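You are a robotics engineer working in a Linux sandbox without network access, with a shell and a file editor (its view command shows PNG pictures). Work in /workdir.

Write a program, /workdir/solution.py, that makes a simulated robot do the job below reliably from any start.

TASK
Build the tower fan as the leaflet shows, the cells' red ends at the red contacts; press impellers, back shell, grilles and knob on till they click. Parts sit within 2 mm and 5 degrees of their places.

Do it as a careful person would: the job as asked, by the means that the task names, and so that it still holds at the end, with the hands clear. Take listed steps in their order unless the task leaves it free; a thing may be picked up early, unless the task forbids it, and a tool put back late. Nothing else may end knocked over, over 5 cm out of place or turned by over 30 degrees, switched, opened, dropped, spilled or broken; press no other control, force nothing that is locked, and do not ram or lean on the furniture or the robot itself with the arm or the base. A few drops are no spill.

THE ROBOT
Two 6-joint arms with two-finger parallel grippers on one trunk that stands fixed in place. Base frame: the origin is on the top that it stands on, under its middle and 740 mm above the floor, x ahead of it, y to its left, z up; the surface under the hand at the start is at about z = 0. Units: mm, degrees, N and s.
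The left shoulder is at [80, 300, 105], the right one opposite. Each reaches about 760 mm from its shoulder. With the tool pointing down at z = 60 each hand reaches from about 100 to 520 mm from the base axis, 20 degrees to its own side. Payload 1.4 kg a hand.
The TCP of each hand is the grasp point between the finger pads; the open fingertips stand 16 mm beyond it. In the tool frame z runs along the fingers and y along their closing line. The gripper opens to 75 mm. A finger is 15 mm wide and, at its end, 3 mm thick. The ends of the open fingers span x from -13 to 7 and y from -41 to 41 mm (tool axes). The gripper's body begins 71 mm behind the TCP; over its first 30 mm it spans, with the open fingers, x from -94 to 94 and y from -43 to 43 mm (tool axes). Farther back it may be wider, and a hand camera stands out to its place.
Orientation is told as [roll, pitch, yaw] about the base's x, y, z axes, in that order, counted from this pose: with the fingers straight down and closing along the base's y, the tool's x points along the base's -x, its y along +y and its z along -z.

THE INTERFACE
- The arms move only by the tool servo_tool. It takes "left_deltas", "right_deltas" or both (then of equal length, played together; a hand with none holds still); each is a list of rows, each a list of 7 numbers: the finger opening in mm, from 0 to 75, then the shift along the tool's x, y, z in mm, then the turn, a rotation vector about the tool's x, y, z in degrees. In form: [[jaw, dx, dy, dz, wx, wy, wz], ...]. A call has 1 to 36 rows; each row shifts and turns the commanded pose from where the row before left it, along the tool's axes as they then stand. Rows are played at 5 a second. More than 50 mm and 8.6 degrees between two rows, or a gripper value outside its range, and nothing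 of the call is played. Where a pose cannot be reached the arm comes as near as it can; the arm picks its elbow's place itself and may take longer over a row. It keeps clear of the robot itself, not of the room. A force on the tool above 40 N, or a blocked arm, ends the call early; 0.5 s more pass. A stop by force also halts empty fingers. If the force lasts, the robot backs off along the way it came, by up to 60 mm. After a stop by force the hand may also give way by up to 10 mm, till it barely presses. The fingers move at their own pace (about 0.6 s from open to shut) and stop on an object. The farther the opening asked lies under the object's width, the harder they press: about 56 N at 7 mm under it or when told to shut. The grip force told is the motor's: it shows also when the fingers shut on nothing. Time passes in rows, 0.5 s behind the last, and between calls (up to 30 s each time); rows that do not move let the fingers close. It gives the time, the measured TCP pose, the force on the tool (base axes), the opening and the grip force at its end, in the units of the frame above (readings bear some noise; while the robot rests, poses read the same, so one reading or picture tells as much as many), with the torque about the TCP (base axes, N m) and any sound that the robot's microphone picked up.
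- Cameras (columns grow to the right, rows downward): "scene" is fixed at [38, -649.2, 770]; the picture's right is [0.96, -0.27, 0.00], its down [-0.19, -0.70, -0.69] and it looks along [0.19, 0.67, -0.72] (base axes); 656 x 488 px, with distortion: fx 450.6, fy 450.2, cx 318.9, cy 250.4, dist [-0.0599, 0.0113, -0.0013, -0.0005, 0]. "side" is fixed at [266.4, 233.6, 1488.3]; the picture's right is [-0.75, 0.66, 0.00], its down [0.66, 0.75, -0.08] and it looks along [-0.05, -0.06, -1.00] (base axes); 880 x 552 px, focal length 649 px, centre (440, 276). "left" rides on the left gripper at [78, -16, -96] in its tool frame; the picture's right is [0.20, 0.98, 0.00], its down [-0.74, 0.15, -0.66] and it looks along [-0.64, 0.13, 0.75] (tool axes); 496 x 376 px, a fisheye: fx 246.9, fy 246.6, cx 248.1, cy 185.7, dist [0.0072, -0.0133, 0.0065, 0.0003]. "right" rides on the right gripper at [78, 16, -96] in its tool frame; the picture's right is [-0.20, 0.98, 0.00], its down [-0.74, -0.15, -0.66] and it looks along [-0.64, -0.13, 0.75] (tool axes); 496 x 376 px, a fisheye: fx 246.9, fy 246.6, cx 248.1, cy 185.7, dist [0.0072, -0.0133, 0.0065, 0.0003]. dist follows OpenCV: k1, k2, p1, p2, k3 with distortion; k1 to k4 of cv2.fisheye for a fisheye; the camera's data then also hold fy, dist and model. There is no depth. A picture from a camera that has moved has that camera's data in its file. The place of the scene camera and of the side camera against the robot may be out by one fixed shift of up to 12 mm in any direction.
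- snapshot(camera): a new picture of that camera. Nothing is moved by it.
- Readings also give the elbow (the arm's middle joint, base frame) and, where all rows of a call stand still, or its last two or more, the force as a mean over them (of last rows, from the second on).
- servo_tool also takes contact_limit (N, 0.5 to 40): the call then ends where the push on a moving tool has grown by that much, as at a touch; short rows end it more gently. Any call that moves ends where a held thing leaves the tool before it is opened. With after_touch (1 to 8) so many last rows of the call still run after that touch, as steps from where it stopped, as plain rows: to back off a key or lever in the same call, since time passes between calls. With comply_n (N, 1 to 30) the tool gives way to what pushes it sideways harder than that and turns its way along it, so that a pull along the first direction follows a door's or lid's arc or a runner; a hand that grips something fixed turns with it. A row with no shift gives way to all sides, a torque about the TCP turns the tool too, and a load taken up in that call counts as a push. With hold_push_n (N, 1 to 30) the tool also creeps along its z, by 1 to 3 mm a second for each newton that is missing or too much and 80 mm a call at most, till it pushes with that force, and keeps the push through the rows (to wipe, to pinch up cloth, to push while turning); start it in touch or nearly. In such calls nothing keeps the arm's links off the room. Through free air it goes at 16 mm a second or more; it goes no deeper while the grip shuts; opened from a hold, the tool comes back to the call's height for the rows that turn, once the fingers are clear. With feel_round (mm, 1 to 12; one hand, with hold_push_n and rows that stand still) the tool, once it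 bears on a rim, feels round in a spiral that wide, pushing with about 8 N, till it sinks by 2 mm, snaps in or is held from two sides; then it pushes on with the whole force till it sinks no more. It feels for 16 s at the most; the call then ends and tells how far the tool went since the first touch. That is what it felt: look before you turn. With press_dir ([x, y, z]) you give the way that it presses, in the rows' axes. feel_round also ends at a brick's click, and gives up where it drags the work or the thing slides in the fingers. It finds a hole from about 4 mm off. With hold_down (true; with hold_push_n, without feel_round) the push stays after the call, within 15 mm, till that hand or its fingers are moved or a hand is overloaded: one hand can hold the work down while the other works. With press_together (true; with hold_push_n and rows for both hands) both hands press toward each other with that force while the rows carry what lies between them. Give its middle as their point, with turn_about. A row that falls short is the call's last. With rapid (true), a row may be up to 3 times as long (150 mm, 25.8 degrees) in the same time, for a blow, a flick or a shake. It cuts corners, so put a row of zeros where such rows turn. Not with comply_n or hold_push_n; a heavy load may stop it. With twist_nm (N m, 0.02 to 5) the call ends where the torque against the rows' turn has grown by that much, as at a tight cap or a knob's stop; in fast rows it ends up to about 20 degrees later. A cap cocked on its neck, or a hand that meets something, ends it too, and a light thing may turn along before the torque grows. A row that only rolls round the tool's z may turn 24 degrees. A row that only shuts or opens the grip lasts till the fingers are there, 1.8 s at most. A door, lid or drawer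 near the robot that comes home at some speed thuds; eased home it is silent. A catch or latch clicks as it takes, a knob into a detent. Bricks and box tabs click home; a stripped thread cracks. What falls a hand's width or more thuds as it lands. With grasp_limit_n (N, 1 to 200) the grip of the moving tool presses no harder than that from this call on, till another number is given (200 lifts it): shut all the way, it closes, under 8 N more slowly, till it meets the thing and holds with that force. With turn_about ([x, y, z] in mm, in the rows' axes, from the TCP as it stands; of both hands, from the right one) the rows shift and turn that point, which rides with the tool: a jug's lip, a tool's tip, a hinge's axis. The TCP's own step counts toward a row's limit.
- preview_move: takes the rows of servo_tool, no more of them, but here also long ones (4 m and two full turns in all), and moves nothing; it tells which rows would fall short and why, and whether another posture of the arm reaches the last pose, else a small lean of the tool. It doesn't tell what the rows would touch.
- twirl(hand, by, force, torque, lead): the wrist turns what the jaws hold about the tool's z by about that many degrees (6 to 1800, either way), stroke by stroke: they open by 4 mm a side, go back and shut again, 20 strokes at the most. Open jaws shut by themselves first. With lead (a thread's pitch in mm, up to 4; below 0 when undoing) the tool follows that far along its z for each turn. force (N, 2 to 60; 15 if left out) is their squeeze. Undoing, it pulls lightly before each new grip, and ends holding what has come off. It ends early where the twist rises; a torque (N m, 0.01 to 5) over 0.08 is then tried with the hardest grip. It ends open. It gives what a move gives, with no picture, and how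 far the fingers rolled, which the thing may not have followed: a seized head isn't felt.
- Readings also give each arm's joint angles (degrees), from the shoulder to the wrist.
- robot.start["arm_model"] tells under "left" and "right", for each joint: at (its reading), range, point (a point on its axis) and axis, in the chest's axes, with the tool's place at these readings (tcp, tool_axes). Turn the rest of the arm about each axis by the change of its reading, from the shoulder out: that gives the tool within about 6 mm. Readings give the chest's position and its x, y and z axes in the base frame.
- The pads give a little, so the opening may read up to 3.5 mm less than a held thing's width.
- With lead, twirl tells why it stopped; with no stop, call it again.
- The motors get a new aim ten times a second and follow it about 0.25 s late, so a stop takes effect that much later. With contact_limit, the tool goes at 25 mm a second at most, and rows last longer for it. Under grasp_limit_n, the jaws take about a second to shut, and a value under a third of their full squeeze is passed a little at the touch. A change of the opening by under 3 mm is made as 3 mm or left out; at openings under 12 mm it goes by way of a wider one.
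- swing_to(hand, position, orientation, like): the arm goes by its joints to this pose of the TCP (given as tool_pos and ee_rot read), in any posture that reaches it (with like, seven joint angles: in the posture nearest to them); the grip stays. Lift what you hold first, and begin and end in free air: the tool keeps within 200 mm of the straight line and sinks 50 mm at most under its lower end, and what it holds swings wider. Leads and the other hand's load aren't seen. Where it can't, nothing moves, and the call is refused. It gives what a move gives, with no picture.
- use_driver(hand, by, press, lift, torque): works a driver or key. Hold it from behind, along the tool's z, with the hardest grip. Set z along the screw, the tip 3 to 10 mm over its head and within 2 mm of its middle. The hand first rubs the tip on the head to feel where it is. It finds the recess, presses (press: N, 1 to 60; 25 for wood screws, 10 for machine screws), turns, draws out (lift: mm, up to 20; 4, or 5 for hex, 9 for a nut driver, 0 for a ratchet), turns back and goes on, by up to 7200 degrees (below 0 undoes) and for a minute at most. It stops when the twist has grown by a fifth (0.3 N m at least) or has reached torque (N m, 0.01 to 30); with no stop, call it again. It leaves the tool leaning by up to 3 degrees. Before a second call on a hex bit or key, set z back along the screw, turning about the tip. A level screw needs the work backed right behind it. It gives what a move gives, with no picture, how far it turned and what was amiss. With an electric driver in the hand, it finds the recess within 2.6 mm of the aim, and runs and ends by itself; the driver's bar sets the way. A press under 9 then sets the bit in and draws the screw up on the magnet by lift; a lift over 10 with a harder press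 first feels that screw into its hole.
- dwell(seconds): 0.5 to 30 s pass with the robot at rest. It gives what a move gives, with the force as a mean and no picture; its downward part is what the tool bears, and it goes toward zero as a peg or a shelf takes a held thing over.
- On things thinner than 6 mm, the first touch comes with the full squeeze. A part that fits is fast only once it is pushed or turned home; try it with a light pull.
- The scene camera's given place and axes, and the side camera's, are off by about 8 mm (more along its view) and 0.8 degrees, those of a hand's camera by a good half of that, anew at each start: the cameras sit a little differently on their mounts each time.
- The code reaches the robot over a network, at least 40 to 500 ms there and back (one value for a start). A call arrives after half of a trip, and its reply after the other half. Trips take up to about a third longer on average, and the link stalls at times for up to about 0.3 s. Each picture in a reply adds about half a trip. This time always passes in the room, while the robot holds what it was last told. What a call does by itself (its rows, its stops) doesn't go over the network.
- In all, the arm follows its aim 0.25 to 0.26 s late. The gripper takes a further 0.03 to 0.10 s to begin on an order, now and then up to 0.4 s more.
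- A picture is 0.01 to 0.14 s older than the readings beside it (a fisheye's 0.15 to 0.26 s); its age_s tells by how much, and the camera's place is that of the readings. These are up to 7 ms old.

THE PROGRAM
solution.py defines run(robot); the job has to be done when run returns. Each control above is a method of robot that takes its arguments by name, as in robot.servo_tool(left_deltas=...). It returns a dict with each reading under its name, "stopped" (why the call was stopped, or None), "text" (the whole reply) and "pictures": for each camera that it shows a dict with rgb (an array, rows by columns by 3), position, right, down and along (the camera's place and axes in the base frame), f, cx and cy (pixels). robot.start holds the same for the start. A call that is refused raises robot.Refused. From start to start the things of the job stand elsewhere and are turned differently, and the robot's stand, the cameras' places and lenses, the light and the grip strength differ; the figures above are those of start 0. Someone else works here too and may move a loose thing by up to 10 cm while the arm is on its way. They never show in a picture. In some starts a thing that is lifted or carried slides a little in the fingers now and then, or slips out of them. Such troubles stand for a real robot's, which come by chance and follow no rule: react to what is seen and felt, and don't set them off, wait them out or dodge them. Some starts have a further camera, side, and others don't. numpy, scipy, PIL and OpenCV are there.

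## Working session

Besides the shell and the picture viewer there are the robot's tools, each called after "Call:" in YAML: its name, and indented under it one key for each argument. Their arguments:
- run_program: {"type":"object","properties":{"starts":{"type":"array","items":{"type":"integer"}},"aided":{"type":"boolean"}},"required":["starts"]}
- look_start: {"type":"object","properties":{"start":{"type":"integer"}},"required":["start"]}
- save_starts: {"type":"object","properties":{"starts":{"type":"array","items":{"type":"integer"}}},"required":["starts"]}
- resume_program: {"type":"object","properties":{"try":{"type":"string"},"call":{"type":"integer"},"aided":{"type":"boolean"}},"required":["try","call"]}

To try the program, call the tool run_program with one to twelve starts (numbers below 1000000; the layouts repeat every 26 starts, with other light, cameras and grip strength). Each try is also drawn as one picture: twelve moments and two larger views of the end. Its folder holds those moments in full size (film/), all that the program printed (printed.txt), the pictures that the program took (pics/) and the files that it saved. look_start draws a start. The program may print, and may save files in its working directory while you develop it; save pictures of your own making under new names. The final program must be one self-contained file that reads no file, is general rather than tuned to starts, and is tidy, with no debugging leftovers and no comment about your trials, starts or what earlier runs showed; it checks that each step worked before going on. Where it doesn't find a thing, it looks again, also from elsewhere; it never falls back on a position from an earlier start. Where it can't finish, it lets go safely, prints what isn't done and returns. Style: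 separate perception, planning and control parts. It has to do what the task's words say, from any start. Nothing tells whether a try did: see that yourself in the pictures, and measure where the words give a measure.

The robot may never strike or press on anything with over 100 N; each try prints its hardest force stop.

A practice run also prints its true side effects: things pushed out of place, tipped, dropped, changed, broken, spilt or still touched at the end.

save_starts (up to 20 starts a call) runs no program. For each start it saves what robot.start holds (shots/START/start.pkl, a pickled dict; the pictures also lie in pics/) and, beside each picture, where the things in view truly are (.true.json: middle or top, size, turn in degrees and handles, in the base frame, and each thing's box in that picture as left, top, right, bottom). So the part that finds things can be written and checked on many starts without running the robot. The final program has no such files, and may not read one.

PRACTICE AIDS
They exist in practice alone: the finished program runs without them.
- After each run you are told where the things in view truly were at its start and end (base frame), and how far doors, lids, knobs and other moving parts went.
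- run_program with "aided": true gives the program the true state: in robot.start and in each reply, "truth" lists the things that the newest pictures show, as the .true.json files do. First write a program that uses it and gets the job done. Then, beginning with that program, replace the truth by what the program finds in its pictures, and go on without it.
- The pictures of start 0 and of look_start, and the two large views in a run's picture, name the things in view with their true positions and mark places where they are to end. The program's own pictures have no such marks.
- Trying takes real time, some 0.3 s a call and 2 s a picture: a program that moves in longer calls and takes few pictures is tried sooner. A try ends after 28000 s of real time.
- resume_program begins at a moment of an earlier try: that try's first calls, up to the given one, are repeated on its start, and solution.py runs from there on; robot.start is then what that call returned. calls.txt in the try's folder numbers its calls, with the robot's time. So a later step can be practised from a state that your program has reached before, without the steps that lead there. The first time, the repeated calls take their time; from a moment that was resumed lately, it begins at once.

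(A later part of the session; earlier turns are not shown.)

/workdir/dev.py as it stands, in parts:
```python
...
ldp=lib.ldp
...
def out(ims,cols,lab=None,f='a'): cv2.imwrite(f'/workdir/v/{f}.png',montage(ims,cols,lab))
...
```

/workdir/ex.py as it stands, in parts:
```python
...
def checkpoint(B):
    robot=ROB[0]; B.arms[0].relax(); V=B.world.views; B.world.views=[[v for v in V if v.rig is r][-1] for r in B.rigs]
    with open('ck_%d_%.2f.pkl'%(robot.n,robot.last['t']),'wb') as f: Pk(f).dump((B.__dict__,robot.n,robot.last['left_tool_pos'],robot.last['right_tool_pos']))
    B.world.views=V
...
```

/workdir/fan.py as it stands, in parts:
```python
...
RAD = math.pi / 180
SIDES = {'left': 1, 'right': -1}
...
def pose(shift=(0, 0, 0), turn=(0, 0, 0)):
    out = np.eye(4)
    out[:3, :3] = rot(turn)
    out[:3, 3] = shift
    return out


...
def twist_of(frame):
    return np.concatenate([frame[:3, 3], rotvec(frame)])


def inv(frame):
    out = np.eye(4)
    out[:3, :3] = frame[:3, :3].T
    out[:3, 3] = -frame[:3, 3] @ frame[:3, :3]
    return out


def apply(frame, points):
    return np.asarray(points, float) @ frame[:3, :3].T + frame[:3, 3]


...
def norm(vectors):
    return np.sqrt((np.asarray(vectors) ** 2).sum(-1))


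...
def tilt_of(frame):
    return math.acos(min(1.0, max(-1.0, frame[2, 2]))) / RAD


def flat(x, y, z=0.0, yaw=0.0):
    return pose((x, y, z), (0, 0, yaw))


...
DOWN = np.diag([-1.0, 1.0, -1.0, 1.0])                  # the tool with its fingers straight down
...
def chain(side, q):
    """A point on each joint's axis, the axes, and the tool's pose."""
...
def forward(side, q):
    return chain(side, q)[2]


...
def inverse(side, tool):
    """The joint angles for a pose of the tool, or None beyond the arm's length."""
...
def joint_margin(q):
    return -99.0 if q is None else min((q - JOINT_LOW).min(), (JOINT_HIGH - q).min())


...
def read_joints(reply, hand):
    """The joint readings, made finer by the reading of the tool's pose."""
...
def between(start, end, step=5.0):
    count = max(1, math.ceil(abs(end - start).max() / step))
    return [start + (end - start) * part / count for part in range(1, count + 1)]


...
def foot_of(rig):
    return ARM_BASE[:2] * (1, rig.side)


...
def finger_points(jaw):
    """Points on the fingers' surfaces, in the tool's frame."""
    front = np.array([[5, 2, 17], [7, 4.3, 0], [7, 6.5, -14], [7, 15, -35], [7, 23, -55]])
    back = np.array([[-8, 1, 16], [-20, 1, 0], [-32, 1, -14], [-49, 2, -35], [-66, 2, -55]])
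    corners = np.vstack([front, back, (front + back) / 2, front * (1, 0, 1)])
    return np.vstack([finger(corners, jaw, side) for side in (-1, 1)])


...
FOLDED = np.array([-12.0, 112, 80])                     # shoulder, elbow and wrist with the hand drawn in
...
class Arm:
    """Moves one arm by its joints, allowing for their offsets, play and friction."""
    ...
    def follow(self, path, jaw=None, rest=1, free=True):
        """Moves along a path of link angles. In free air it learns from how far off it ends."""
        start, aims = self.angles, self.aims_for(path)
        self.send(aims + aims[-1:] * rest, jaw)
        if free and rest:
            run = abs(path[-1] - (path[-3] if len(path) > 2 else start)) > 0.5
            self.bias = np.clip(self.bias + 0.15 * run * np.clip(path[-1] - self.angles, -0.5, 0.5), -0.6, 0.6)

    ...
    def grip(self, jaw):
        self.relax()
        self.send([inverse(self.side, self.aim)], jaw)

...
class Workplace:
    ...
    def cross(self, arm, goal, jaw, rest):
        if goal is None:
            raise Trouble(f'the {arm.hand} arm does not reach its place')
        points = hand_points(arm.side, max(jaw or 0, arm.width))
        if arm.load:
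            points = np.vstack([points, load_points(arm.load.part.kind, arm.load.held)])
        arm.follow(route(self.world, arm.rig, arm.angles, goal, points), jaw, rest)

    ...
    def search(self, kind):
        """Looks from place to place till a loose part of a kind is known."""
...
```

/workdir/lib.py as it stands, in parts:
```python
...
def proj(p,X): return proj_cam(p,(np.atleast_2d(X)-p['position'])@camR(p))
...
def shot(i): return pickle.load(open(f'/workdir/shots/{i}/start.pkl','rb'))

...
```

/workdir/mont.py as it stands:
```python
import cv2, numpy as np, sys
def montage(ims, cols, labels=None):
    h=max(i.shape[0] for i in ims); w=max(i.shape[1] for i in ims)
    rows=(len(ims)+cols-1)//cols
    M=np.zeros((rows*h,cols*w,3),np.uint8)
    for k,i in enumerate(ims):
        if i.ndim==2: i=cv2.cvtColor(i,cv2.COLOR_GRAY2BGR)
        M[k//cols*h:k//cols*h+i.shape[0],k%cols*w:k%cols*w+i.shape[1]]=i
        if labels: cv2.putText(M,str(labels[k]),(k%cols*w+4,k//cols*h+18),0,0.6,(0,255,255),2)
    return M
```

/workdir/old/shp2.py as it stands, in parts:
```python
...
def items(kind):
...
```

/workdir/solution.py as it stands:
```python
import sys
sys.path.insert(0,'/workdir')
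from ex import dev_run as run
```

View /workdir/v/a.png

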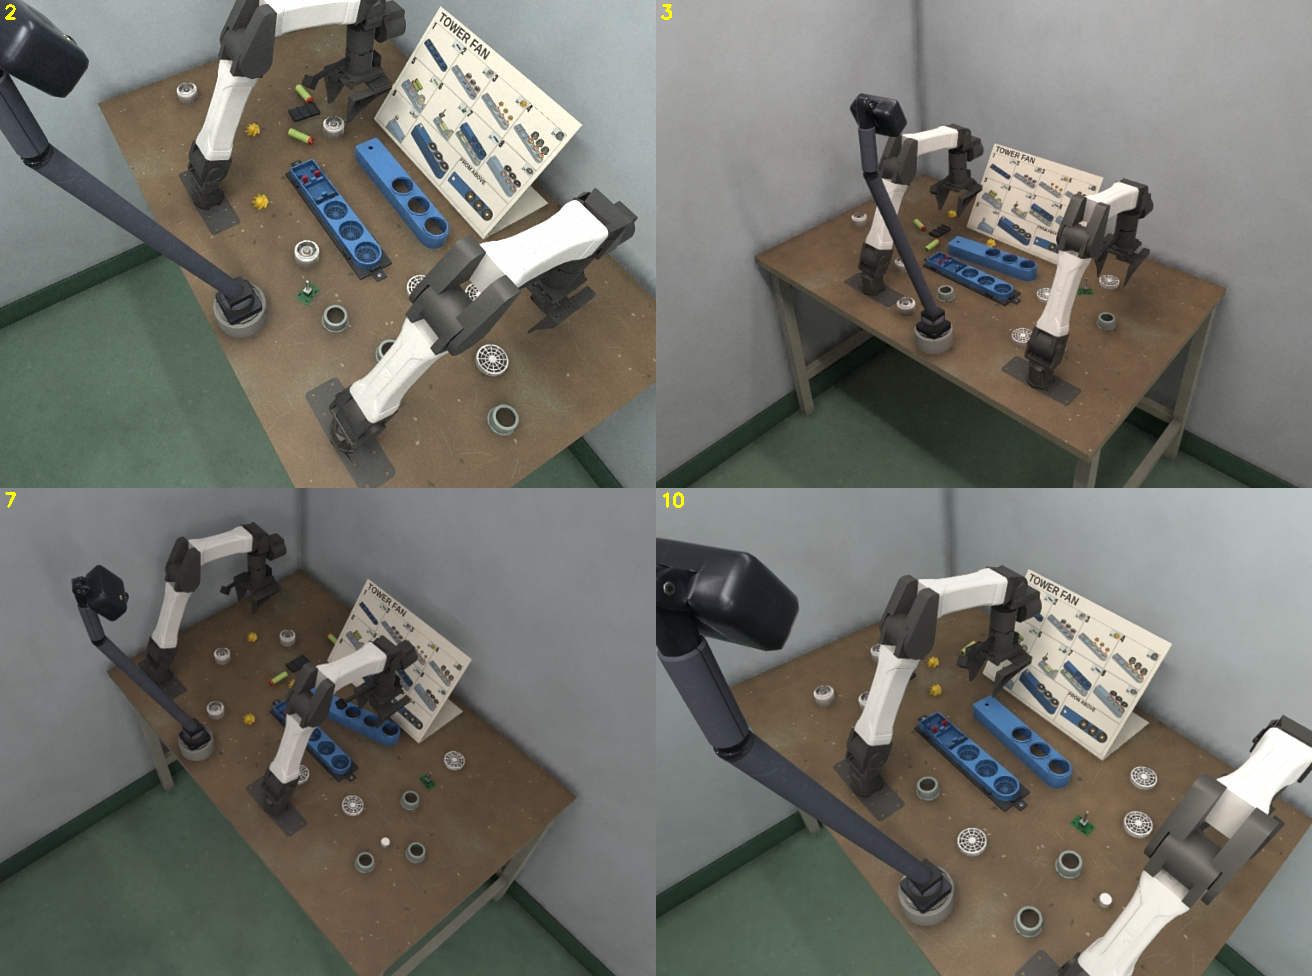

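```bash
cd /workdir && export OMP_NUM_THREADS=1 && cat lib.py | head -80; cat shots/3/pics/000_scene.json | head -40
```

```text
import numpy as np, cv2, pickle
from scipy.spatial.transform import Rotation as Rot
R0=np.diag([-1.,1.,-1.])
def rpy2R(r): return Rot.from_euler('xyz',r,degrees=True).as_matrix()@R0
def R2rpy(R): return Rot.from_matrix(R@R0).as_euler('xyz',degrees=True)
def rv2R(v): return Rot.from_rotvec(np.array(v,float),degrees=True).as_matrix()
def R2rv(R): return Rot.from_matrix(R).as_rotvec(degrees=True)
def camR(p):
    M=np.array([p['right'],p['down'],p['along']],float).T
    u,s,vt=np.linalg.svd(M); return u@vt
def proj_cam(p,X):
    X=np.atleast_2d(X); m=p.get('model'); fy=p.get('fy',p['f'])
    if m=='fisheye':
        r=np.hypot(X[:,0],X[:,1])+1e-12; th=np.arctan2(r,X[:,2]); k=p['dist']; t2=th*th
        d=th*(1+t2*(k[0]+t2*(k[1]+t2*(k[2]+t2*k[3]))))
        return np.c_[p['f']*d*X[:,0]/r+p['cx'],fy*d*X[:,1]/r+p['cy']]
    x=X[:,0]/X[:,2]; y=X[:,1]/X[:,2]
    if m=='radial':
        k1,k2,p1,p2,k3=p['dist']; r2=x*x+y*y; g=1+r2*(k1+r2*(k2+r2*k3))
        x,y=x*g+2*p1*x*y+p2*(r2+2*x*x),y*g+p1*(r2+2*y*y)+2*p2*x*y
    return np.c_[p['f']*x+p['cx'],fy*y+p['cy']]
def proj(p,X): return proj_cam(p,(np.atleast_2d(X)-p['position'])@camR(p))
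def ray_cam(p,uv):
    uv=np.atleast_2d(np.array(uv,float)); m=p.get('model'); fy=p.get('fy',p['f'])
    x=(uv[:,0]-p['cx'])/p['f']; y=(uv[:,1]-p['cy'])/fy
    if m=='fisheye':
        d=np.hypot(x,y)+1e-12; th=d.copy(); k=p['dist']
        for _ in range(8):
            t2=th*th; th=d/(1+t2*(k[0]+t2*(k[1]+t2*(k[2]+t2*k[3]))))
        return np.c_[np.sin(th)*x/d,np.sin(th)*y/d,np.cos(th)]
    if m=='radial':
        k1,k2,p1,p2,k3=p['dist']; a,b=x.copy(),y.copy()
        for _ in range(10):
            r2=a*a+b*b; g=1+r2*(k1+r2*(k2+r2*k3))
            a,b=(x-2*p1*a*b-p2*(r2+2*a*a))/g,(y-p1*(r2+2*b*b)-2*p2*a*b)/g
        x,y=a,b
    v=np.c_[x,y,np.ones_like(x)]; return v/np.linalg.norm(v,axis=1)[:,None]
def ray(p,uv): return ray_cam(p,uv)@camR(p).T
def onz(p,uv,z):
    d=ray(p,uv); return p['position']+d*((z-p['position'][2])/d[:,2])[:,None]
def tri(obs):
    A=np.zeros((3,3)); b=np.zeros(3)
    for p,uv in obs:
        d=ray(p,uv)[0]; M=np.eye(3)-np.outer(d,d); A+=M; b+=M@p['position']
    return np.linalg.solve(A,b)
def shot(i): return pickle.load(open(f'/workdir/shots/{i}/start.pkl','rb'))

def Rx(a): return rv2R([a,0,0])
def Ry(a): return rv2R([0,a,0])
def Rz(a): return rv2R([0,0,a])
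L1,L2,L3,L4,OFF=264.0,252.24,74.0,166.3,44.0
BASE={'left':np.array([60.,300,105]),'right':np.array([60.,-300,105])}
SG={'left':1,'right':-1}
def fk(h,q):
    q1,q2,q3,q4,q5,q6=q; s=SG[h]; A=Rz(-s*q1)
    r=np.radians
    j4=np.array([20+L1*np.sin(r(q2))+L2*np.cos(r(103.76-q2-q3)),0,L1*np.cos(r(q2))+L2*np.sin(r(103.76-q2-q3))])
    P=Ry(q2+q3+q4-180); W=j4+P@[0,0,-L3]
    R=A@P@Rx(s*(q5-90))@Rz(s*q6)@R0
    return BASE[h]+A@W+R@[OFF,0,L4],R
LO=np.array([-148,-88,2,-88,2,-118.]); HI=np.array([173,118,175,88,178,118.])
def ik(h,p,R):
    s=SG[h]; W=np.array(p)-R@[OFF,0,L4]-BASE[h]; phi=np.degrees(np.arctan2(W[1],W[0]))
    th,rho,psi=Rot.from_matrix(Rz(-phi)@R@R0).as_euler('YXZ',degrees=True)
    j4=np.array([np.hypot(W[0],W[1])-20,0,W[2]])-Ry(th)@[0,0,-L3]
    d=np.hypot(j4[0],j4[2])
    if d>L1+L2-1 or d<30: return None
    q2=np.degrees(np.arctan2(j4[0],j4[2])-np.arccos((L1*L1+d*d-L2*L2)/(2*L1*d)))
    e=np.degrees(np.arctan2(j4[2]-L1*np.cos(np.radians(q2)),j4[0]-L1*np.sin(np.radians(q2))))
    q3=103.76-q2-e
    return np.array([-s*phi,q2,q3,th+180-q2-q3,90+s*rho,s*psi])
def margin(h,p,R):
    q=ik(h,p,R)
    return -99 if q is None else min((q-LO).min(),(HI-q).min())
def q6of(r,h): q=r[h+'_joint angles']; return np.array([q[0],q[1],q[3],q[4],q[5],q[6]])
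class Arm:
    def __init__(s,robot,h):
        s.rb=robot; s.h=h; s.r=robot.start; s.p,s.R=s.meas(); s.jaw=75
    def meas(s): return np.array(s.r[s.h+'_tool_pos'],float),rpy2R(s.r[s.h+'_ee_rot'])
    def rows(s,p,R,jaw,step=30,astep=8):
{"position": [-908.1, -897.6, 1094.9], "right": [0.6408, -0.7677, 0.0], "down": [-0.4099, -0.3421, -0.8455], "along": [0.6491, 0.5418, -0.5339], "f": 626.2, "cx": 318.9, "cy": 250.4, "fy": 625.7, "dist": [-0.0599, 0.0113, -0.0013, -0.0005, 0], "model": "radial", "age_s": 0.071}
```

```bash
cd /workdir && export OMP_NUM_THREADS=1 && cat > t.py <<'E'
from dev import *
import os
def body(side,q):
    pts,axes,tool=chain(side,q)
    base,sh,el,kn,wr,_=pts; ac=axes[1]; out_=axes[4]*side
    fa=(kn-el)/norm(kn-el); up=np.cross(fa,ac)
    S=[(base+(0,0,-105),35),(base+(0,0,-60),35),(sh,45),(el,45),(kn,40),(wr,35),(wr+out_*60,35)]
    S+=[(sh+(el-sh)*t,30) for t in (.25,.5,.75)]
    S+=[(el+(kn-el)*t+up*0,30) for t in (.25,.5,.75)]
    S+=[(apply(tool,(-44,0,z)),32) for z in(-130,-100)]
    S+=[(apply(tool,(78,-16*side,-96)),10),(tool[:3,3],3),(apply(tool,(-94,0,-86)),3)]
    return S
ims=[]
for k,cam,h in [(2,'side','left'),(2,'side','right'),(7,'scene','right'),(3,'scene','right'),(10,'scene','left'),(0,'scene','left')]:
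    s=lib.shot(k); p=s['pictures'][cam]; im=p['rgb'][:,:,::-1].copy()
    S=body(SIDES[h],read_joints(s,h)); P=np.array([x for x,_ in S]); U=lib.proj(p,P); D=(P-p['position'])@np.array(p['along'])
    lo=U.min(0)-35; hi=U.max(0)+35; sc=620/max(hi-lo)
    im=cv2.warpAffine(im,np.array([[sc,0,-lo[0]*sc],[0,sc,-lo[1]*sc]]),(620,620),flags=cv2.INTER_CUBIC)
    im=(255*(im/255.)**.6).astype(np.uint8)
    for u,d,(x,r) in zip(U,D,S): cv2.circle(im,tuple(((u-lo)*sc).astype(int)),int(r*p['f']/d*sc),(0,0,255),1)
    ims.append(im)
out(ims,3)
E
python3 t.py
```

```text
(no output)
```

View /workdir/v/a.png

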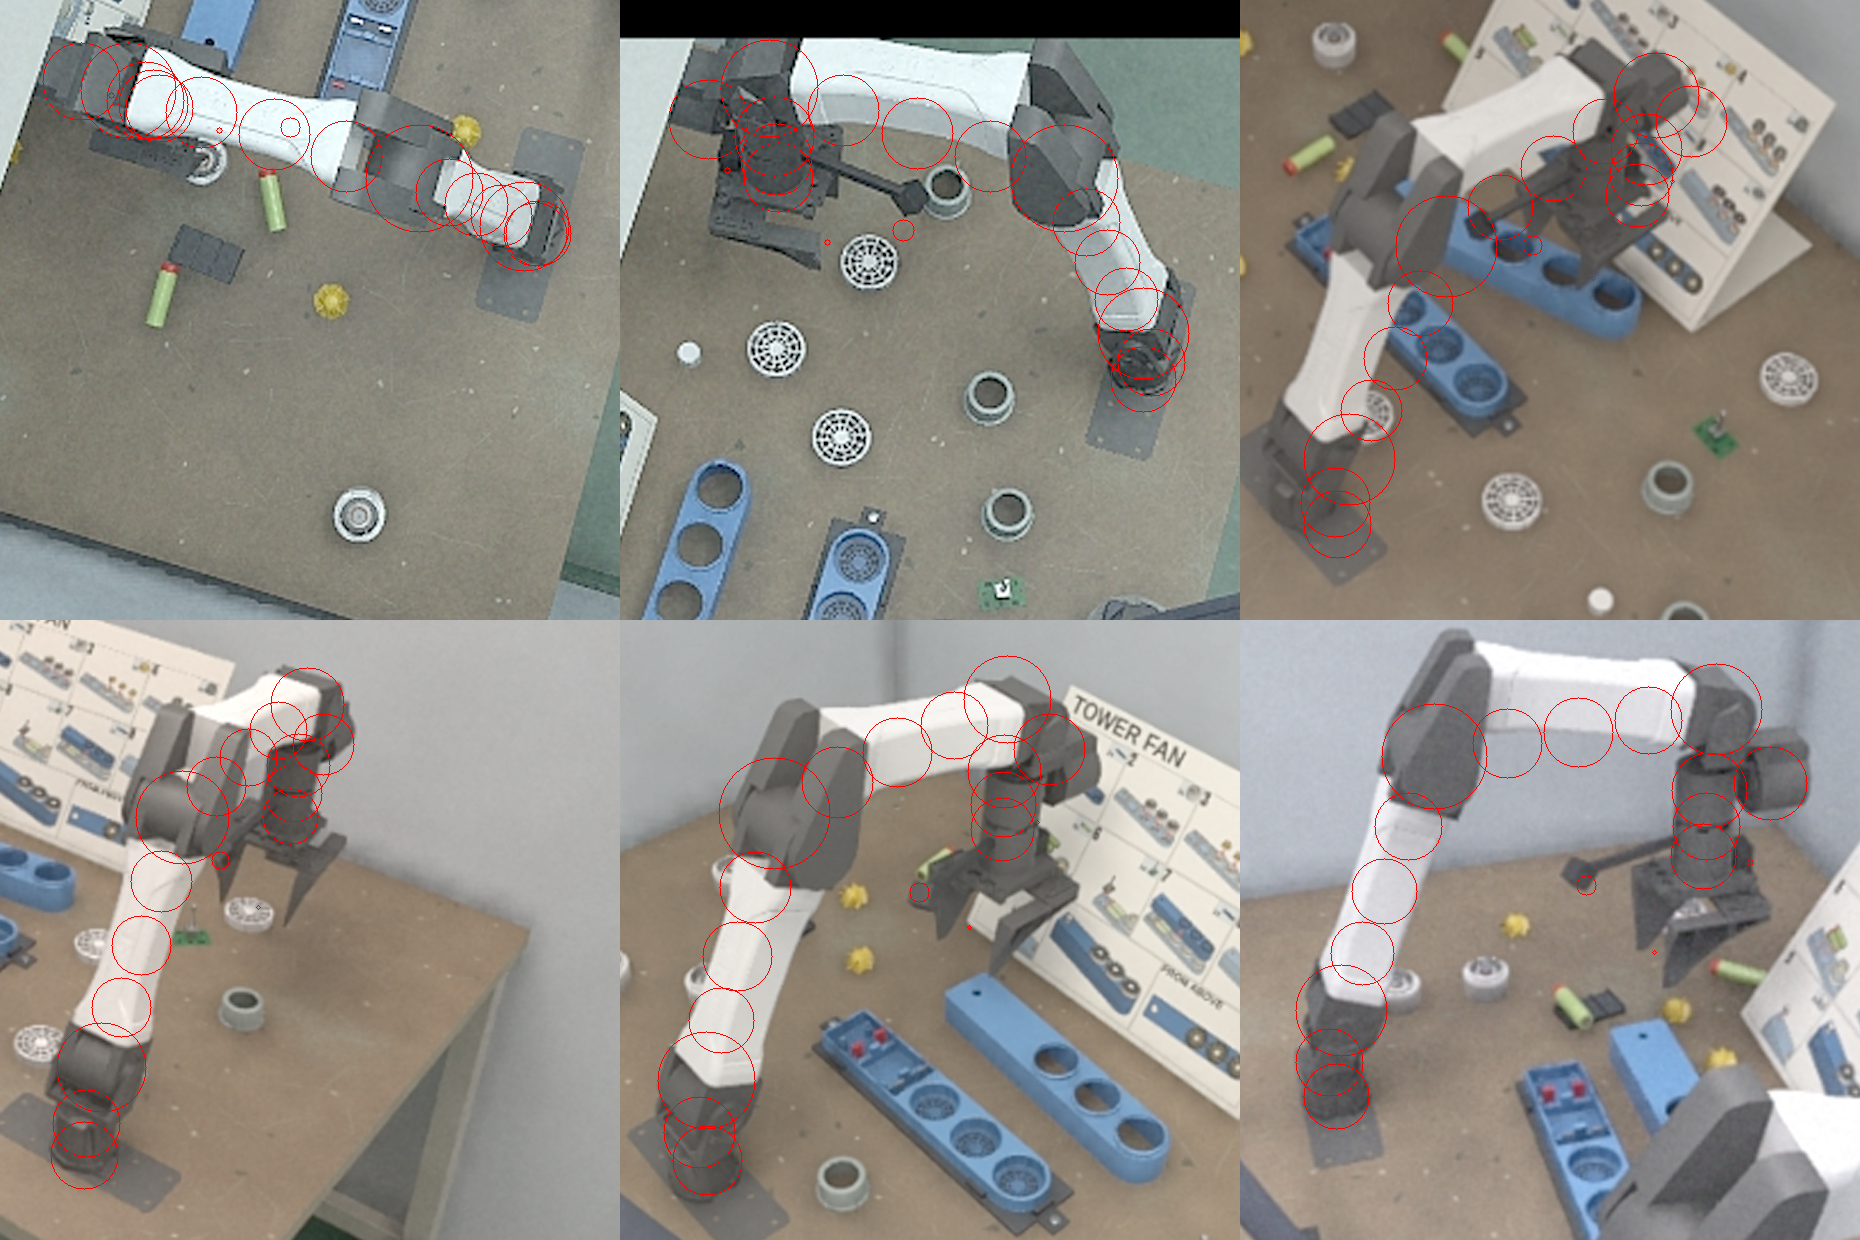

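```bash
cd /workdir && export OMP_NUM_THREADS=1 && cat > probe.py <<'E'
from dev import *
def run(robot):
    rng=np.random.default_rng(int(abs(robot.start['left_tool_pos'][2])*10)); R=[]
    arms=[Arm(robot,h) for h in SIDES]
    for a in arms:
        a.follow(between(a.angles,np.array([-20,*FOLDED,90,0.]),5),0 if a.side>0 else 75,2)
    n=0
    while n<420:
        a=arms[n%2]; s=a.side; f=foot_of(a.rig)
        if n%4<2:
            hd=rng.uniform(-130,110)*s; xy=f+rng.uniform(70,150)*np.array([np.cos(hd*RAD),np.sin(hd*RAD)]); outw=(xy-f)/norm(xy-f); lean=rng.choice([0,0,8,16,24,32])
            start=xy+outw*110
        else:
            hd=rng.uniform(-100,130)*s; outw=np.array([np.cos(hd*RAD),np.sin(hd*RAD)]); xy=outw*rng.uniform(20,70); lean=rng.choice([0,0,8,16,24,32]); start=xy+outw*170
        z=rng.choice([20,20,25,45,80,110]); yaw=rng.uniform(-180,180)
        T=lambda p,z: flat(*p,z,yaw)@DOWN@pose(turn=(0,-lean,0))
        poses=[T(start+(xy-start)*t,z) for t in np.linspace(0,1,28)]
        Q=[inverse(s,t) for t in poses]
        ok=[joint_margin(q)>1 for q in Q]
        m=ok.index(False) if False in ok else len(ok)
        if m<12 or abs(np.diff([q[0] for q in Q[:m]])).max()>20: continue
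        Q=Q[:m]; q0=Q[0].copy(); q0[1]-=10; qa=inverse(s,a.aim); qb=qa.copy(); qb[0]=q0[0]
        Q=[qa+(qb-qa)*t for t in (.25,.5,.75,1)]+[qb+(q0-qb)*t for t in (.33,.66,1)]+Q
        rows=[]; last=a.aim
        for q in Q:
            t=forward(s,q); rows.append([a.jaw]+twist_of(inv(last)@t).round(4).tolist()); last=t
        try: r=robot.preview_move(**{a.hand+'_deltas':rows})
        except robot.Refused as e: R.append(dict(h=a.hand,Q=Q,text='REFUSED '+str(e))); n+=1; continue
        R.append(dict(h=a.hand,Q=Q,jaw=a.jaw,text=r['text'],other=arms[1-n%2].q,mode=n%4//2)); n+=1
        if n==210:
            for a in arms: a.grip(75-a.jaw)
    pickle.dump(R,open('probe.pkl','wb'))
    for r in R[:4]: print(r['text'])
E
echo "from probe import run" > solution.py; python3 -c "import solution"
```

```text
(no output)
```

Call:
run_program:
  starts: [0,10]

```text
start 0: the program crashed; ended at 0 s after 0 calls; force stops 0; side effects: none; picture: runs/014_start0/film.png
truly, at the start (base frame, mm): tower fan motor middle [151.0, 450.0, 20.0], turned 158.0 degrees; air duct middle [159.0, -46.0, 13.0], turned 29.0 degrees; tower fan motor middle [513.0, 507.0, 20.0], turned 20.0 degrees; air duct middle [201.0, -200.0, 13.0], turned 16.0 degrees; tower fan motor middle [252.0, 446.0, 20.0], turned 152.0 degrees; air duct middle [345.0, -344.0, 13.0], turned 18.0 degrees; red-tipped cell middle [332.0, 369.0, 17.0], turned -78.0 degrees; red-tipped cell middle [538.0, 389.0, 9.0], turned -43.0 degrees; control board middle [468.0, -158.0, 26.0], turned 75.0 degrees; impeller middle [457.0, 245.0, 7.0], turned -2.0 degrees; impeller middle [443.0, 346.0, 7.0], turned -135.0 degrees; impeller middle [314.0, 566.0, 7.0], turned 86.0 degrees; tower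 fan back shell middle [383.0, 138.0, 21.0], turned -89.0 degrees; speed knob middle [396.0, -222.0, 8.0], turned -150.0 degrees; inlet grille middle [341.0, -118.0, 6.0], turned 146.0 degrees; inlet grille middle [227.0, -379.0, 6.0], turned 1.0 degrees
truly, at the end (base frame, mm): tower fan motor middle [151.0, 450.0, 20.0], turned 158.0 degrees; air duct middle [159.0, -46.0, 13.0], turned 29.0 degrees; tower fan motor middle [513.0, 507.0, 20.0], turned 20.0 degrees; air duct middle [201.0, -200.0, 13.0], turned 16.0 degrees; tower fan motor middle [252.0, 446.0, 20.0], turned 152.0 degrees; air duct middle [345.0, -344.0, 13.0], turned 18.0 degrees; red-tipped cell middle [332.0, 369.0, 17.0], turned -78.0 degrees; red-tipped cell middle [538.0, 389.0, 9.0], turned -43.0 degrees; control board middle [468.0, -158.0, 26.0], turned 75.0 degrees; impeller middle [457.0, 245.0, 7.0], turned -2.0 degrees; impeller middle [443.0, 346.0, 7.0], turned -135.0 degrees; impeller middle [314.0, 566.0, 7.0], turned 86.0 degrees; tower fan back shell middle [383.0, 138.0, 21.0], turned -89.0 degrees; speed knob middle [396.0, -222.0, 8.0], turned -150.0 degrees; inlet grille middle [341.0, -118.0, 6.0], turned 146.0 degrees; inlet grille middle [227.0, -379.0, 6.0], turned 1.0 degrees
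Traceback (most recent call last):
  File "solution.py", line 1, in <module>
    from probe import run
ModuleNotFoundError: No module named 'probe'

start 10: the program crashed; ended at 0 s after 0 calls; force stops 0; side effects: none; picture: runs/014_start10/film.png
truly, at the start (base frame, mm): tower fan motor middle [340.0, 672.0, 20.0], turned 3.0 degrees; air duct middle [152.0, 197.0, 13.0], turned -156.0 degrees; tower fan motor middle [205.0, 515.0, 20.0], turned 25.0 degrees; air duct middle [248.0, -128.0, 13.0], turned -68.0 degrees; tower fan motor middle [128.0, 613.0, 20.0], turned 31.0 degrees; air duct middle [108.0, -155.0, 13.0], turned 68.0 degrees; red-tipped cell middle [307.0, 548.0, 17.0], turned -85.0 degrees; red-tipped cell middle [558.0, 530.0, 9.0], turned -168.0 degrees; control board middle [342.0, -84.0, 26.0], turned 3.0 degrees; impeller middle [368.0, 450.0, 7.0], turned -37.0 degrees; impeller middle [436.0, 550.0, 7.0], turned -119.0 degrees; impeller middle [403.0, 696.0, 7.0], turned -82.0 degrees; tower fan back shell middle [403.0, 161.0, 21.0], turned -94.0 degrees; speed knob middle [244.0, -220.0, 8.0], turned 109.0 degrees; inlet grille middle [428.0, -161.0, 6.0], turned 173.0 degrees; inlet grille middle [140.0, 36.0, 6.0], turned -143.0 degrees
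truly, at the end (base frame, mm): tower fan motor middle [340.0, 672.0, 20.0], turned 3.0 degrees; air duct middle [152.0, 197.0, 13.0], turned -156.0 degrees; tower fan motor middle [205.0, 515.0, 20.0], turned 25.0 degrees; air duct middle [248.0, -128.0, 13.0], turned -68.0 degrees; tower fan motor middle [128.0, 613.0, 20.0], turned 31.0 degrees; air duct middle [108.0, -155.0, 13.0], turned 68.0 degrees; red-tipped cell middle [307.0, 548.0, 17.0], turned -85.0 degrees; red-tipped cell middle [558.0, 530.0, 9.0], turned -168.0 degrees; control board middle [342.0, -84.0, 26.0], turned 3.0 degrees; impeller middle [368.0, 450.0, 7.0], turned -37.0 degrees; impeller middle [436.0, 550.0, 7.0], turned -119.0 degrees; impeller middle [403.0, 696.0, 7.0], turned -82.0 degrees; tower fan back shell middle [403.0, 161.0, 21.0], turned -94.0 degrees; speed knob middle [244.0, -220.0, 8.0], turned 109.0 degrees; inlet grille middle [428.0, -161.0, 6.0], turned 173.0 degrees; inlet grille middle [140.0, 36.0, 6.0], turned -143.0 degrees
Traceback (most recent call last):
  File "solution.py", line 1, in <module>
    from probe import run
ModuleNotFoundError: No module named 'probe'
```

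```bash
cd /workdir && printf 'import sys\nsys.path.insert(0,"/workdir")\nfrom probe import run\n' > solution.py; printf 'import sys\nsys.path.insert(0,"/workdir")\nfrom ex import dev_run as run\n' > sol_dev.py
```

```text
(no output)
```

Call:
run_program:
  starts: [0,10]

```text
start 0: the program ran to its end; ended at 82 s after 426 calls; force stops 0; side effects: none; picture: runs/015_start0/film.png
truly, at the start (base frame, mm): tower fan motor middle [151.0, 450.0, 20.0], turned 158.0 degrees; air duct middle [159.0, -46.0, 13.0], turned 29.0 degrees; tower fan motor middle [513.0, 507.0, 20.0], turned 20.0 degrees; air duct middle [201.0, -200.0, 13.0], turned 16.0 degrees; tower fan motor middle [252.0, 446.0, 20.0], turned 152.0 degrees; air duct middle [345.0, -344.0, 13.0], turned 18.0 degrees; red-tipped cell middle [332.0, 369.0, 17.0], turned -78.0 degrees; red-tipped cell middle [538.0, 389.0, 9.0], turned -43.0 degrees; control board middle [468.0, -158.0, 26.0], turned 75.0 degrees; impeller middle [457.0, 245.0, 7.0], turned -2.0 degrees; impeller middle [443.0, 346.0, 7.0], turned -135.0 degrees; impeller middle [314.0, 566.0, 7.0], turned 86.0 degrees; tower fan back shell middle [383.0, 138.0, 21.0], turned -89.0 degrees; speed knob middle [396.0, -222.0, 8.0], turned -150.0 degrees; inlet grille middle [341.0, -118.0, 6.0], turned 146.0 degrees; inlet grille middle [227.0, -379.0, 6.0], turned 1.0 degrees
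truly, at the end (base frame, mm): tower fan motor middle [151.0, 450.0, 20.0], turned 158.0 degrees; air duct middle [159.0, -46.0, 13.0], turned 29.0 degrees; tower fan motor middle [513.0, 507.0, 20.0], turned 20.0 degrees; air duct middle [201.0, -200.0, 13.0], turned 16.0 degrees; tower fan motor middle [252.0, 446.0, 20.0], turned 152.0 degrees; air duct middle [345.0, -344.0, 13.0], turned 18.0 degrees; red-tipped cell middle [332.0, 369.0, 17.0], turned -78.0 degrees; red-tipped cell middle [538.0, 389.0, 9.0], turned -43.0 degrees; control board middle [468.0, -158.0, 26.0], turned 75.0 degrees; impeller middle [457.0, 245.0, 7.0], turned -2.0 degrees; impeller middle [443.0, 346.0, 7.0], turned -135.0 degrees; impeller middle [314.0, 566.0, 7.0], turned 86.0 degrees; tower fan back shell middle [383.0, 138.0, 21.0], turned -89.0 degrees; speed knob middle [396.0, -222.0, 8.0], turned -150.0 degrees; inlet grille middle [341.0, -118.0, 6.0], turned 146.0 degrees; inlet grille middle [227.0, -379.0, 6.0], turned 1.0 degrees
left hand would fall short: row 30, 31, 32, 33, 34, 35 (row 30: the arm would meet the robot's body; short by 7.0 mm and 0.0 degrees; no clear posture reaches the last pose from here; it does with the tool turned by [14.0, -5.0, 0.0] degrees about the base axes)
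right hand would fall short: row 23, 24, 25, 26, 27, 28, 29, 30, 31, 32, 33, 34, 35 (row 23: the arm would meet the robot's body; short by 5.0 mm and 0.0 degrees; no clear posture reaches the last pose from here)
left hand would fall short: row 7, 8, 9, 10, 11, 12, 13, 14, 15, 16, 30, 31, 32, 33, 34, 35 (row 7: the arm would meet the robot's body; short by 34.0 mm and 21.0 degrees; no clear posture reaches the last pose from here)
right hand would fall short: row 25, 26, 27, 28, 29, 30, 31, 32, 33, 34, 35 (row 25: the arm would meet the robot's body; short by 8.0 mm and 0.0 degrees; no clear posture reaches the last pose from here)

start 10: the program ran to its end; ended at 44 s after 426 calls; force stops 0; side effects: none; picture: runs/015_start10/film.png
truly, at the start (base frame, mm): tower fan motor middle [340.0, 672.0, 20.0], turned 3.0 degrees; air duct middle [152.0, 197.0, 13.0], turned -156.0 degrees; tower fan motor middle [205.0, 515.0, 20.0], turned 25.0 degrees; air duct middle [248.0, -128.0, 13.0], turned -68.0 degrees; tower fan motor middle [128.0, 613.0, 20.0], turned 31.0 degrees; air duct middle [108.0, -155.0, 13.0], turned 68.0 degrees; red-tipped cell middle [307.0, 548.0, 17.0], turned -85.0 degrees; red-tipped cell middle [558.0, 530.0, 9.0], turned -168.0 degrees; control board middle [342.0, -84.0, 26.0], turned 3.0 degrees; impeller middle [368.0, 450.0, 7.0], turned -37.0 degrees; impeller middle [436.0, 550.0, 7.0], turned -119.0 degrees; impeller middle [403.0, 696.0, 7.0], turned -82.0 degrees; tower fan back shell middle [403.0, 161.0, 21.0], turned -94.0 degrees; speed knob middle [244.0, -220.0, 8.0], turned 109.0 degrees; inlet grille middle [428.0, -161.0, 6.0], turned 173.0 degrees; inlet grille middle [140.0, 36.0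, 6.0], turned -143.0 degrees
truly, at the end (base frame, mm): tower fan motor middle [340.0, 672.0, 20.0], turned 3.0 degrees; air duct middle [152.0, 197.0, 13.0], turned -156.0 degrees; tower fan motor middle [205.0, 515.0, 20.0], turned 25.0 degrees; air duct middle [248.0, -128.0, 13.0], turned -68.0 degrees; tower fan motor middle [128.0, 613.0, 20.0], turned 31.0 degrees; air duct middle [108.0, -155.0, 13.0], turned 68.0 degrees; red-tipped cell middle [307.0, 548.0, 17.0], turned -85.0 degrees; red-tipped cell middle [558.0, 530.0, 9.0], turned -168.0 degrees; control board middle [342.0, -84.0, 26.0], turned 3.0 degrees; impeller middle [368.0, 450.0, 7.0], turned -37.0 degrees; impeller middle [436.0, 550.0, 7.0], turned -119.0 degrees; impeller middle [403.0, 696.0, 7.0], turned -82.0 degrees; tower fan back shell middle [403.0, 161.0, 21.0], turned -94.0 degrees; speed knob middle [244.0, -220.0, 8.0], turned 109.0 degrees; inlet grille middle [428.0, -161.0, 6.0], turned 173.0 degrees; inlet grille middle [140.0, 36.0, 6.0], turned -143.0 degrees
left hand would fall short: row 5, 6, 7, 8, 9, 10, 11, 12, 13, 14, 15, 16, 17, 18, 19, 20, 21, 22, 23 (row 5: the arm would meet the robot's body; short by 10.0 mm and 7.0 degrees; another posture of the arm reaches the last pose)
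right hand would fall short: row 28, 29, 30, 31, 32, 33, 34, 35 (row 28: the arm would meet the robot's body; short by 6.0 mm and 0.0 degrees; no clear posture reaches the last pose from here)
left hand would fall short: row 29, 30, 31, 32, 33, 34, 35 (row 29: the arm would meet the robot's body; short by 5.0 mm and 0.0 degrees; no clear posture reaches the last pose from here)
right hand would fall short: row 31, 32, 33, 34, 35 (row 31: the arm would meet the robot's body; short by 5.0 mm and 0.0 degrees; no clear posture reaches the last pose from here; it does with the tool turned by [-2.0, 15.0, 0.0] degrees about the base axes)
```

```bash
cd /workdir && export OMP_NUM_THREADS=1 && cat > t.py <<'E'
from dev import *
import re
P={k:lib.shot(k)['pictures']['scene'] for k in (2,3,7,10)}
print(lib.tri([(P[2],(232,288)),(P[3],(277,318)),(P[7],(195,247)),(P[10],(269,387))]),lib.tri([(P[2],(35,160)),(P[3],(212,173)),(P[7],(96,153)),(P[10],(79,260))]))
print(lib.onz(P[10],[(270,412),(242,405),(298,412)],45),lib.onz(P[10],[(270,437)],0))
R=ldp('runs/015_start0/probe.pkl')+ldp('runs/015_start10/probe.pkl')
B=[]
from collections import Counter
c=Counter()
for r in R:
    m=re.search(r'short: row ([\d, ]+) \(row (\d+): ([^;]*); short by ([\d.]+) mm',r['text'])
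    if not m: c[r['text'][:40]]+=1; B.append((r,None)); continue
    rows=[int(x) for x in m[1].split(',')]; c[m[3],r['mode']]+=1
    B.append((r,rows))
print(c)
pickle.dump(B,open('probe_b.pkl','wb'))
E
python3 t.py
```

```text
[-6.35  5.28 94.04] [-163.81   11.84  546.81]
[[-22.93 -26.17  45.  ]
 [-52.38  16.44  45.  ]
 [ 13.85 -58.33  45.  ]] [[-42.56 -45.77   0.  ]]
Counter({("the arm would meet the robot's body", 1): 372, ("the arm would meet the robot's body", 0): 279, 'every row is in reach': 176, ('the arm would meet the other arm', 1): 13})
```

```bash
cd /workdir && export OMP_NUM_THREADS=1 && cat > t.py <<'E'
from dev import *
B=ldp('probe_b.pkl')
def seg(P,a,b):
    t=np.clip((P-a)@(b-a)/((b-a)@(b-a)),0,1); return norm(P-a-t[:,None]*(b-a))
def parts(side,q,jaw):
    pts,axes,tool=chain(side,q); base,sh,el,kn,wr,_=pts; o=axes[4]*side
    G={}
    G['fing']=(apply(tool,finger_points(jaw)),0)
    G['plate']=(apply(tool,[(x,y,z) for x in (-94,-70,-45,-20,8) for y in (-44,-22,0,22,44) for z in(-71,-100)]),0)
    G['cam']=(apply(tool,[(84,-18*side,-103)]),16)
    G['j6']=(apply(tool,[(-44,0,z) for z in(-110,-135,-166)]),32)
    G['j5']=(np.array([wr+o*62]),35)
    G['kn']=(np.array([kn]),40)
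    return G,pts
def dists(side,q,jaw):
    G,pts=parts(side,q,jaw); base,sh,el,kn,wr,_=pts; D={}
    for n,(P,r) in G.items():
        D[n,'pole']=(seg(P,np.array([0,0,80.]),np.array([-164,0,547.]))-22-r).min()
        D[n,'foot']=(np.maximum(norm(P[:,:2])-50,P[:,2]-45)-r).min()
        D[n,'base']=(seg(P,base-(0,0,105),base)-35-r).min()
        D[n,'sh']=(norm(P-sh)-40-r).min()
        D[n,'upper']=(seg(P,sh,el)-30-r).min()
    return D
from collections import defaultdict
S=defaultdict(list); free=[]
for r,rows in B:
    side=SIDES[r['h']]; Q=r['Q']
    if 'other' in r['text']: continue
    if rows is None: 
        D=dists(side,Q[-1],r['jaw']); k=min(D,key=D.get); free.append((D[k],k)); continue
    f=[x for x in rows if x>9 and x-1 not in rows]
    if not f or 8 in rows: continue
    D=dists(side,Q[f[0]-2],r['jaw']); k=min(D,key=D.get); S[k].append(D[k])
for k,v in sorted(S.items()): print(k,len(v),np.percentile(v,[0,10,50,90,100]).round())
print(sorted(free)[:10])
E
python3 t.py
```

```text
('cam', 'foot') 3 [2. 2. 2. 6. 7.]
('cam', 'pole') 42 [-7. -3.  5. 14. 39.]
('cam', 'sh') 69 [ 2.  5.  9. 20. 45.]
('cam', 'upper') 6 [-0.  1.  5.  7.  7.]
('fing', 'foot') 61 [ 4.  4.  9. 18. 35.]
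('fing', 'pole') 10 [ 4.  7. 14. 16. 18.]
('fing', 'sh') 67 [ 5.  8. 18. 51. 60.]
('j5', 'pole') 47 [-12.  -9.  -1.   5.  16.]
('kn', 'pole') 4 [-3. -3. -2. -1. -0.]
('plate', 'foot') 1 [46. 46. 46. 46. 46.]
('plate', 'pole') 106 [-6. -2.  6. 15. 31.]
('plate', 'sh') 86 [-11.   1.  11.  32.  65.]
[(np.float64(-8.141073186304668), ('plate', 'pole')), (np.float64(-5.019867488957225), ('plate', 'sh')), (np.float64(-3.5057105245815663), ('plate', 'pole')), (np.float64(-0.6498910744098261), ('plate', 'pole')), (np.float64(0.6545398067107904), ('plate', 'pole')), (np.float64(0.6830873445399561), ('plate', 'sh')), (np.float64(1.139470256441399), ('plate', 'sh')), (np.float64(3.0891922639375125), ('plate', 'sh')), (np.float64(3.5685534629925684), ('plate', 'pole')), (np.float64(4.207238331140786), ('j5', 'pole'))]
```

```bash
cd /workdir && export OMP_NUM_THREADS=1 && cat >> t.py <<'E'
print()
for r,rows in B:
    side=SIDES[r['h']]; Q=r['Q']
    if 'other' in r['text'] or rows is None: continue
    f=[x for x in rows if x>9 and x-1 not in rows]
    if not f or 8 in rows: continue
    q=Q[f[0]-2]; D=dists(side,q,r['jaw']); k=min(D,key=D.get)
    if D[k]>24: T=forward(side,q); print(k,round(D[k]),r['h'],r['jaw'],q.round(),(T[:3,3]-(ARM_BASE*(1,side,0) if r['mode']==0 else 0)).round(),round(tilt_of(T@DOWN)),re.search(r'short by.{22}',r['text'])[0])
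E
sed -i '1a import re' t.py; python3 t.py | tail -n +15
```

```text
('fing', 'foot') 32 right 75.0 [ 93. -22. 146.  50. 113.  74.] [ 17. 175.  20.] 24 short by 5.0 mm and 0.0 degree
('fing', 'sh') 51 right 75.0 [-69. -21. 146.  55.  90.  84.] [  96. -129.   20.] 0 short by 4.0 mm and 0.0 degree
('fing', 'sh') 58 right 75.0 [ 73. -20. 144.  56.  82. -92.] [ 68. 152.  20.] 8 short by 5.0 mm and 0.0 degree
('fing', 'sh') 60 right 75.0 [-104.  -20.  146.   52.   58.  -86.] [   7. -178.   20.] 32 short by 3.0 mm and 0.0 degree
('plate', 'sh') 31 right 75.0 [  16.  -29.  145.   65.   90. -105.] [155.   1.  45.] 0 short by 4.0 mm and 0.0 degree
('cam', 'sh') 45 right 75.0 [ 67. -21. 145.  51.  84. -51.] [ 76. 139.  20.] 8 short by 4.0 mm and 0.0 degree
('plate', 'sh') 53 right 75.0 [ -77.  -22.  145.   57.   90. -102.] [  -3. -174.   25.] 0 short by 6.0 mm and 0.0 degree
('plate', 'sh') 33 right 75.0 [ 54. -25. 147.  61.  97. 112.] [ 74. 135.  20.] 8 short by 7.0 mm and 0.0 degree
('plate', 'sh') 48 right 75.0 [-48. -30. 152.  41.  62. -57.] [ 149. -100.   20.] 32 short by 6.0 mm and 0.0 degree
('fing', 'sh') 46 right 75.0 [-93. -23. 145.  52. 105.  66.] [ -11. -165.   25.] 16 short by 5.0 mm and 0.0 degree
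('plate', 'sh') 46 right 75.0 [-74. -26. 147.  48. 102.  48.] [  43. -156.   20.] 16 short by 4.0 mm and 0.0 degree
('fing', 'sh') 49 left 75.0 [-116.  -23.  145.   59.   98.   92.] [-50. 150.  25.] 8 short by 6.0 mm and 0.0 degree
('plate', 'sh') 24 left 75.0 [  4. -28. 150.  58.  90. 114.] [152. -51.  20.] 0 short by 6.0 mm and 0.0 degree
('plate', 'pole') 31 left 75.0 [ 80.  16. 108.  53.  82. -74.] [137. -19.  25.] 8 short by 5.0 mm and 0.0 degree
('plate', 'sh') 29 left 75.0 [ 143.  -30.  145.   65.   90. -106.] [ -94. -122.   45.] 0 short by 7.0 mm and 0.0 degree
('fing', 'sh') 35 left 75.0 [-52. -28. 149.  53. 113.  76.] [ 71. 134.  20.] 24 short by 6.0 mm and 0.0 degree
('plate', 'sh') 51 right 0.0 [-53. -29. 151.  41.  62. -57.] [ 142. -115.   20.] 32 short by 5.0 mm and 0.0 degree
('fing', 'sh') 27 left 75.0 [106. -26. 142.  62.  98.  70.] [ -59. -137.   45.] 8 short by 5.0 mm and 0.0 degree
('fing', 'sh') 50 left 75.0 [-81. -18. 143.  55.  90. -71.] [-15. 166.  25.] 0 short by 4.0 mm and 0.0 degree
('cam', 'sh') 26 left 75.0 [-96. -21. 145.  50.  85. -41.] [-31. 152.  20.] 8 short by 6.0 mm and 0.0 degree
('fing', 'sh') 39 left 75.0 [103. -25. 141.  65.  74. -93.] [ -39. -150.   45.] 16 short by 7.0 mm and 0.0 degree
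('plate', 'pole') 25 left 75.0 [ 88.  -7. 121.  59.  89.  -7.] [71. 76. 80.] 8 short by 8.0 mm and 0.0 degree
('fing', 'sh') 40 left 75.0 [-61. -18. 144.  54.  90. -59.] [ 39. 148.  20.] 0 short by 6.0 mm and 0.0 degree
('fing', 'sh') 28 right 75.0 [-56. -22. 146.  55.  90.  42.] [ 95. -88.  20.] 0 short by 6.0 mm and 0.0 degree
('fing', 'foot') 35 right 75.0 [ 116.  -23.  146.   57.   90. -100.] [-33. 165.  25.] 0 short by 6.0 mm and 0.0 degree
('fing', 'sh') 46 right 75.0 [-96. -22. 139.  69. 105. 114.] [ -18. -156.   45.] 16 short by 6.0 mm and 0.0 degree
('fing', 'sh') 56 right 75.0 [-70. -18. 143.  59. 114. 101.] [  29. -161.   20.] 24 short by 3.0 mm and 0.0 degree
('fing', 'sh') 58 right 75.0 [-106.  -20.  146.   53.   58.  -88.] [   1. -176.   20.] 32 short by 6.0 mm and 0.0 degree
('plate', 'foot') 46 right 75.0 [ 86. -14. 142.  53.  90. -50.] [ 46. 155.  20.] 0 short by 6.0 mm and 0.0 degree
('fing', 'sh') 56 right 75.0 [-81. -18. 143.  60. 113. 102.] [  -0. -163.   20.] 24 short by 6.0 mm and 0.0 degree
('cam', 'sh') 31 left 0.0 [121. -27. 153.  23.  86.  -6.] [-61. 112.  20.] 32 short by 9.0 mm and 0.0 degree
('plate', 'sh') 52 right 75.0 [ 62. -33. 154.  35. 112.  40.] [116. 145.  20.] 32 short by 4.0 mm and 0.0 degree
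('fing', 'sh') 35 right 75.0 [-69. -24. 145.  54.  83. -60.] [  38. -146.   25.] 8 short by 7.0 mm and 0.0 degree
('fing', 'sh') 29 right 75.0 [126. -21. 145.  56.  90. -55.] [-51. 132.  25.] 0 short by 5.0 mm and 0.0 degree
('fing', 'sh') 44 right 75.0 [-82. -17. 143.  54.  90.  58.] [  59. -146.   20.] 0 short by 6.0 mm and 0.0 degree
('cam', 'sh') 30 right 75.0 [ 63. -16. 143.  53.  90. -40.] [ 91. 116.  20.] 0 short by 3.0 mm and 0.0 degree
('plate', 'sh') 28 right 75.0 [ -16.  -29.  144.   65.   90. -112.] [139. -81.  45.] 0 short by 7.0 mm and 0.0 degree
('plate', 'sh') 25 left 0.0 [-108.  -31.  152.   57.   58.  -85.] [  7. 142.  20.] 32 short by 4.0 mm and 0.0 degree
('plate', 'sh') 65 right 75.0 [-91. -19. 145.  54.  90. -94.] [ -47. -171.   20.] 0 short by 3.0 mm and 0.0 degree
('fing', 'sh') 34 right 75.0 [-38. -27. 148.  59.  90. -84.] [  80. -119.   25.] 0 short by 6.0 mm and 0.0 degree
('plate', 'pole') 24 right 75.0 [ 87.  13.  93.  68.  75. -66.] [ 75.  40. 110.] 16 short by 6.0 mm and 0.0 degree
('cam', 'pole') 39 right 75.0 [ 76. -19. 142.  61. 106. 105.] [ 43. 159.  25.] 16 short by 4.0 mm and 0.0 degree
('plate', 'sh') 40 left 75.0 [-46. -26. 149.  57.  90. -92.] [ 68. 135.  20.] 0 short by 6.0 mm and 0.0 degree
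('plate', 'sh') 52 left 75.0 [ -94.  -18.  143.   58.   83. -114.] [-32. 175.  20.] 8 short by 4.0 mm and 0.0 degree
('plate', 'pole') 29 left 75.0 [ 81.   3. 120.  57.  90. -32.] [119.  71.  45.] 0 short by 3.0 mm and 0.0 degree
('plate', 'sh') 26 right 0.0 [ 64. -23. 146.  57.  90.  39.] [ 28. 119.  25.] 0 short by 5.0 mm and 0.0 degree
('plate', 'sh') 31 left 75.0 [ 138.  -28.  150.   58.   90. -100.] [ -77. -128.   20.] 0 short by 7.0 mm and 0.0 degree
('plate', 'sh') 26 right 0.0 [103. -22. 147.  69. 119. 116.] [ 18. 127.  25.] 32 short by 6.0 mm and 0.0 degree
('plate', 'sh') 28 left 75.0 [ -35.  -29.  149.   60.   90. -103.] [ 94. 117.  25.] 0 short by 5.0 mm and 0.0 degree
('fing', 'sh') 31 left 75.0 [ 42. -28. 148.  62.  98.  98.] [  91. -108.   25.] 8 short by 5.0 mm and 0.0 degree
('plate', 'sh') 28 right 0.0 [-39. -33. 153.  49.  60. -69.] [146. -55.  20.] 32 short by 4.0 mm and 0.0 degree
('fing', 'sh') 51 left 75.0 [-121.  -23.  146.   57.   90.   88.] [-41. 156.  25.] 0 short by 5.0 mm and 0.0 degree
('cam', 'pole') 37 left 75.0 [ 68. -22. 145.  57.  90. 109.] [  27. -175.   25.] 0 short by 5.0 mm and 0.0 degree
('plate', 'sh') 28 left 75.0 [   0.  -28.  149.   60.   90. -107.] [149.  42.  25.] 0 short by 5.0 mm and 0.0 degree
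('plate', 'sh') 31 left 75.0 [-71. -37. 153.  44. 105.  38.] [ 33. 151.  20.] 24 short by 6.0 mm and 0.0 degree
('plate', 'sh') 28 left 75.0 [  25.  -29.  148.   63.   82. -101.] [133. -39.  25.] 8 short by 6.0 mm and 0.0 degree
('plate', 'sh') 27 right 0.0 [ 57. -29. 149.  60.  90.  72.] [ 31. 124.  25.] 0 short by 3.0 mm and 0.0 degree
('fing', 'sh') 26 left 75.0 [-122.  -34.  139.   75.   90.  100.] [-33. 136.  80.] 0 short by 4.0 mm and 0.0 degree
('cam', 'sh') 34 left 75.0 [-106.  -21.  145.   56.   90.   29.] [-13. 125.  25.] 0 short by 7.0 mm and 0.0 degree
```

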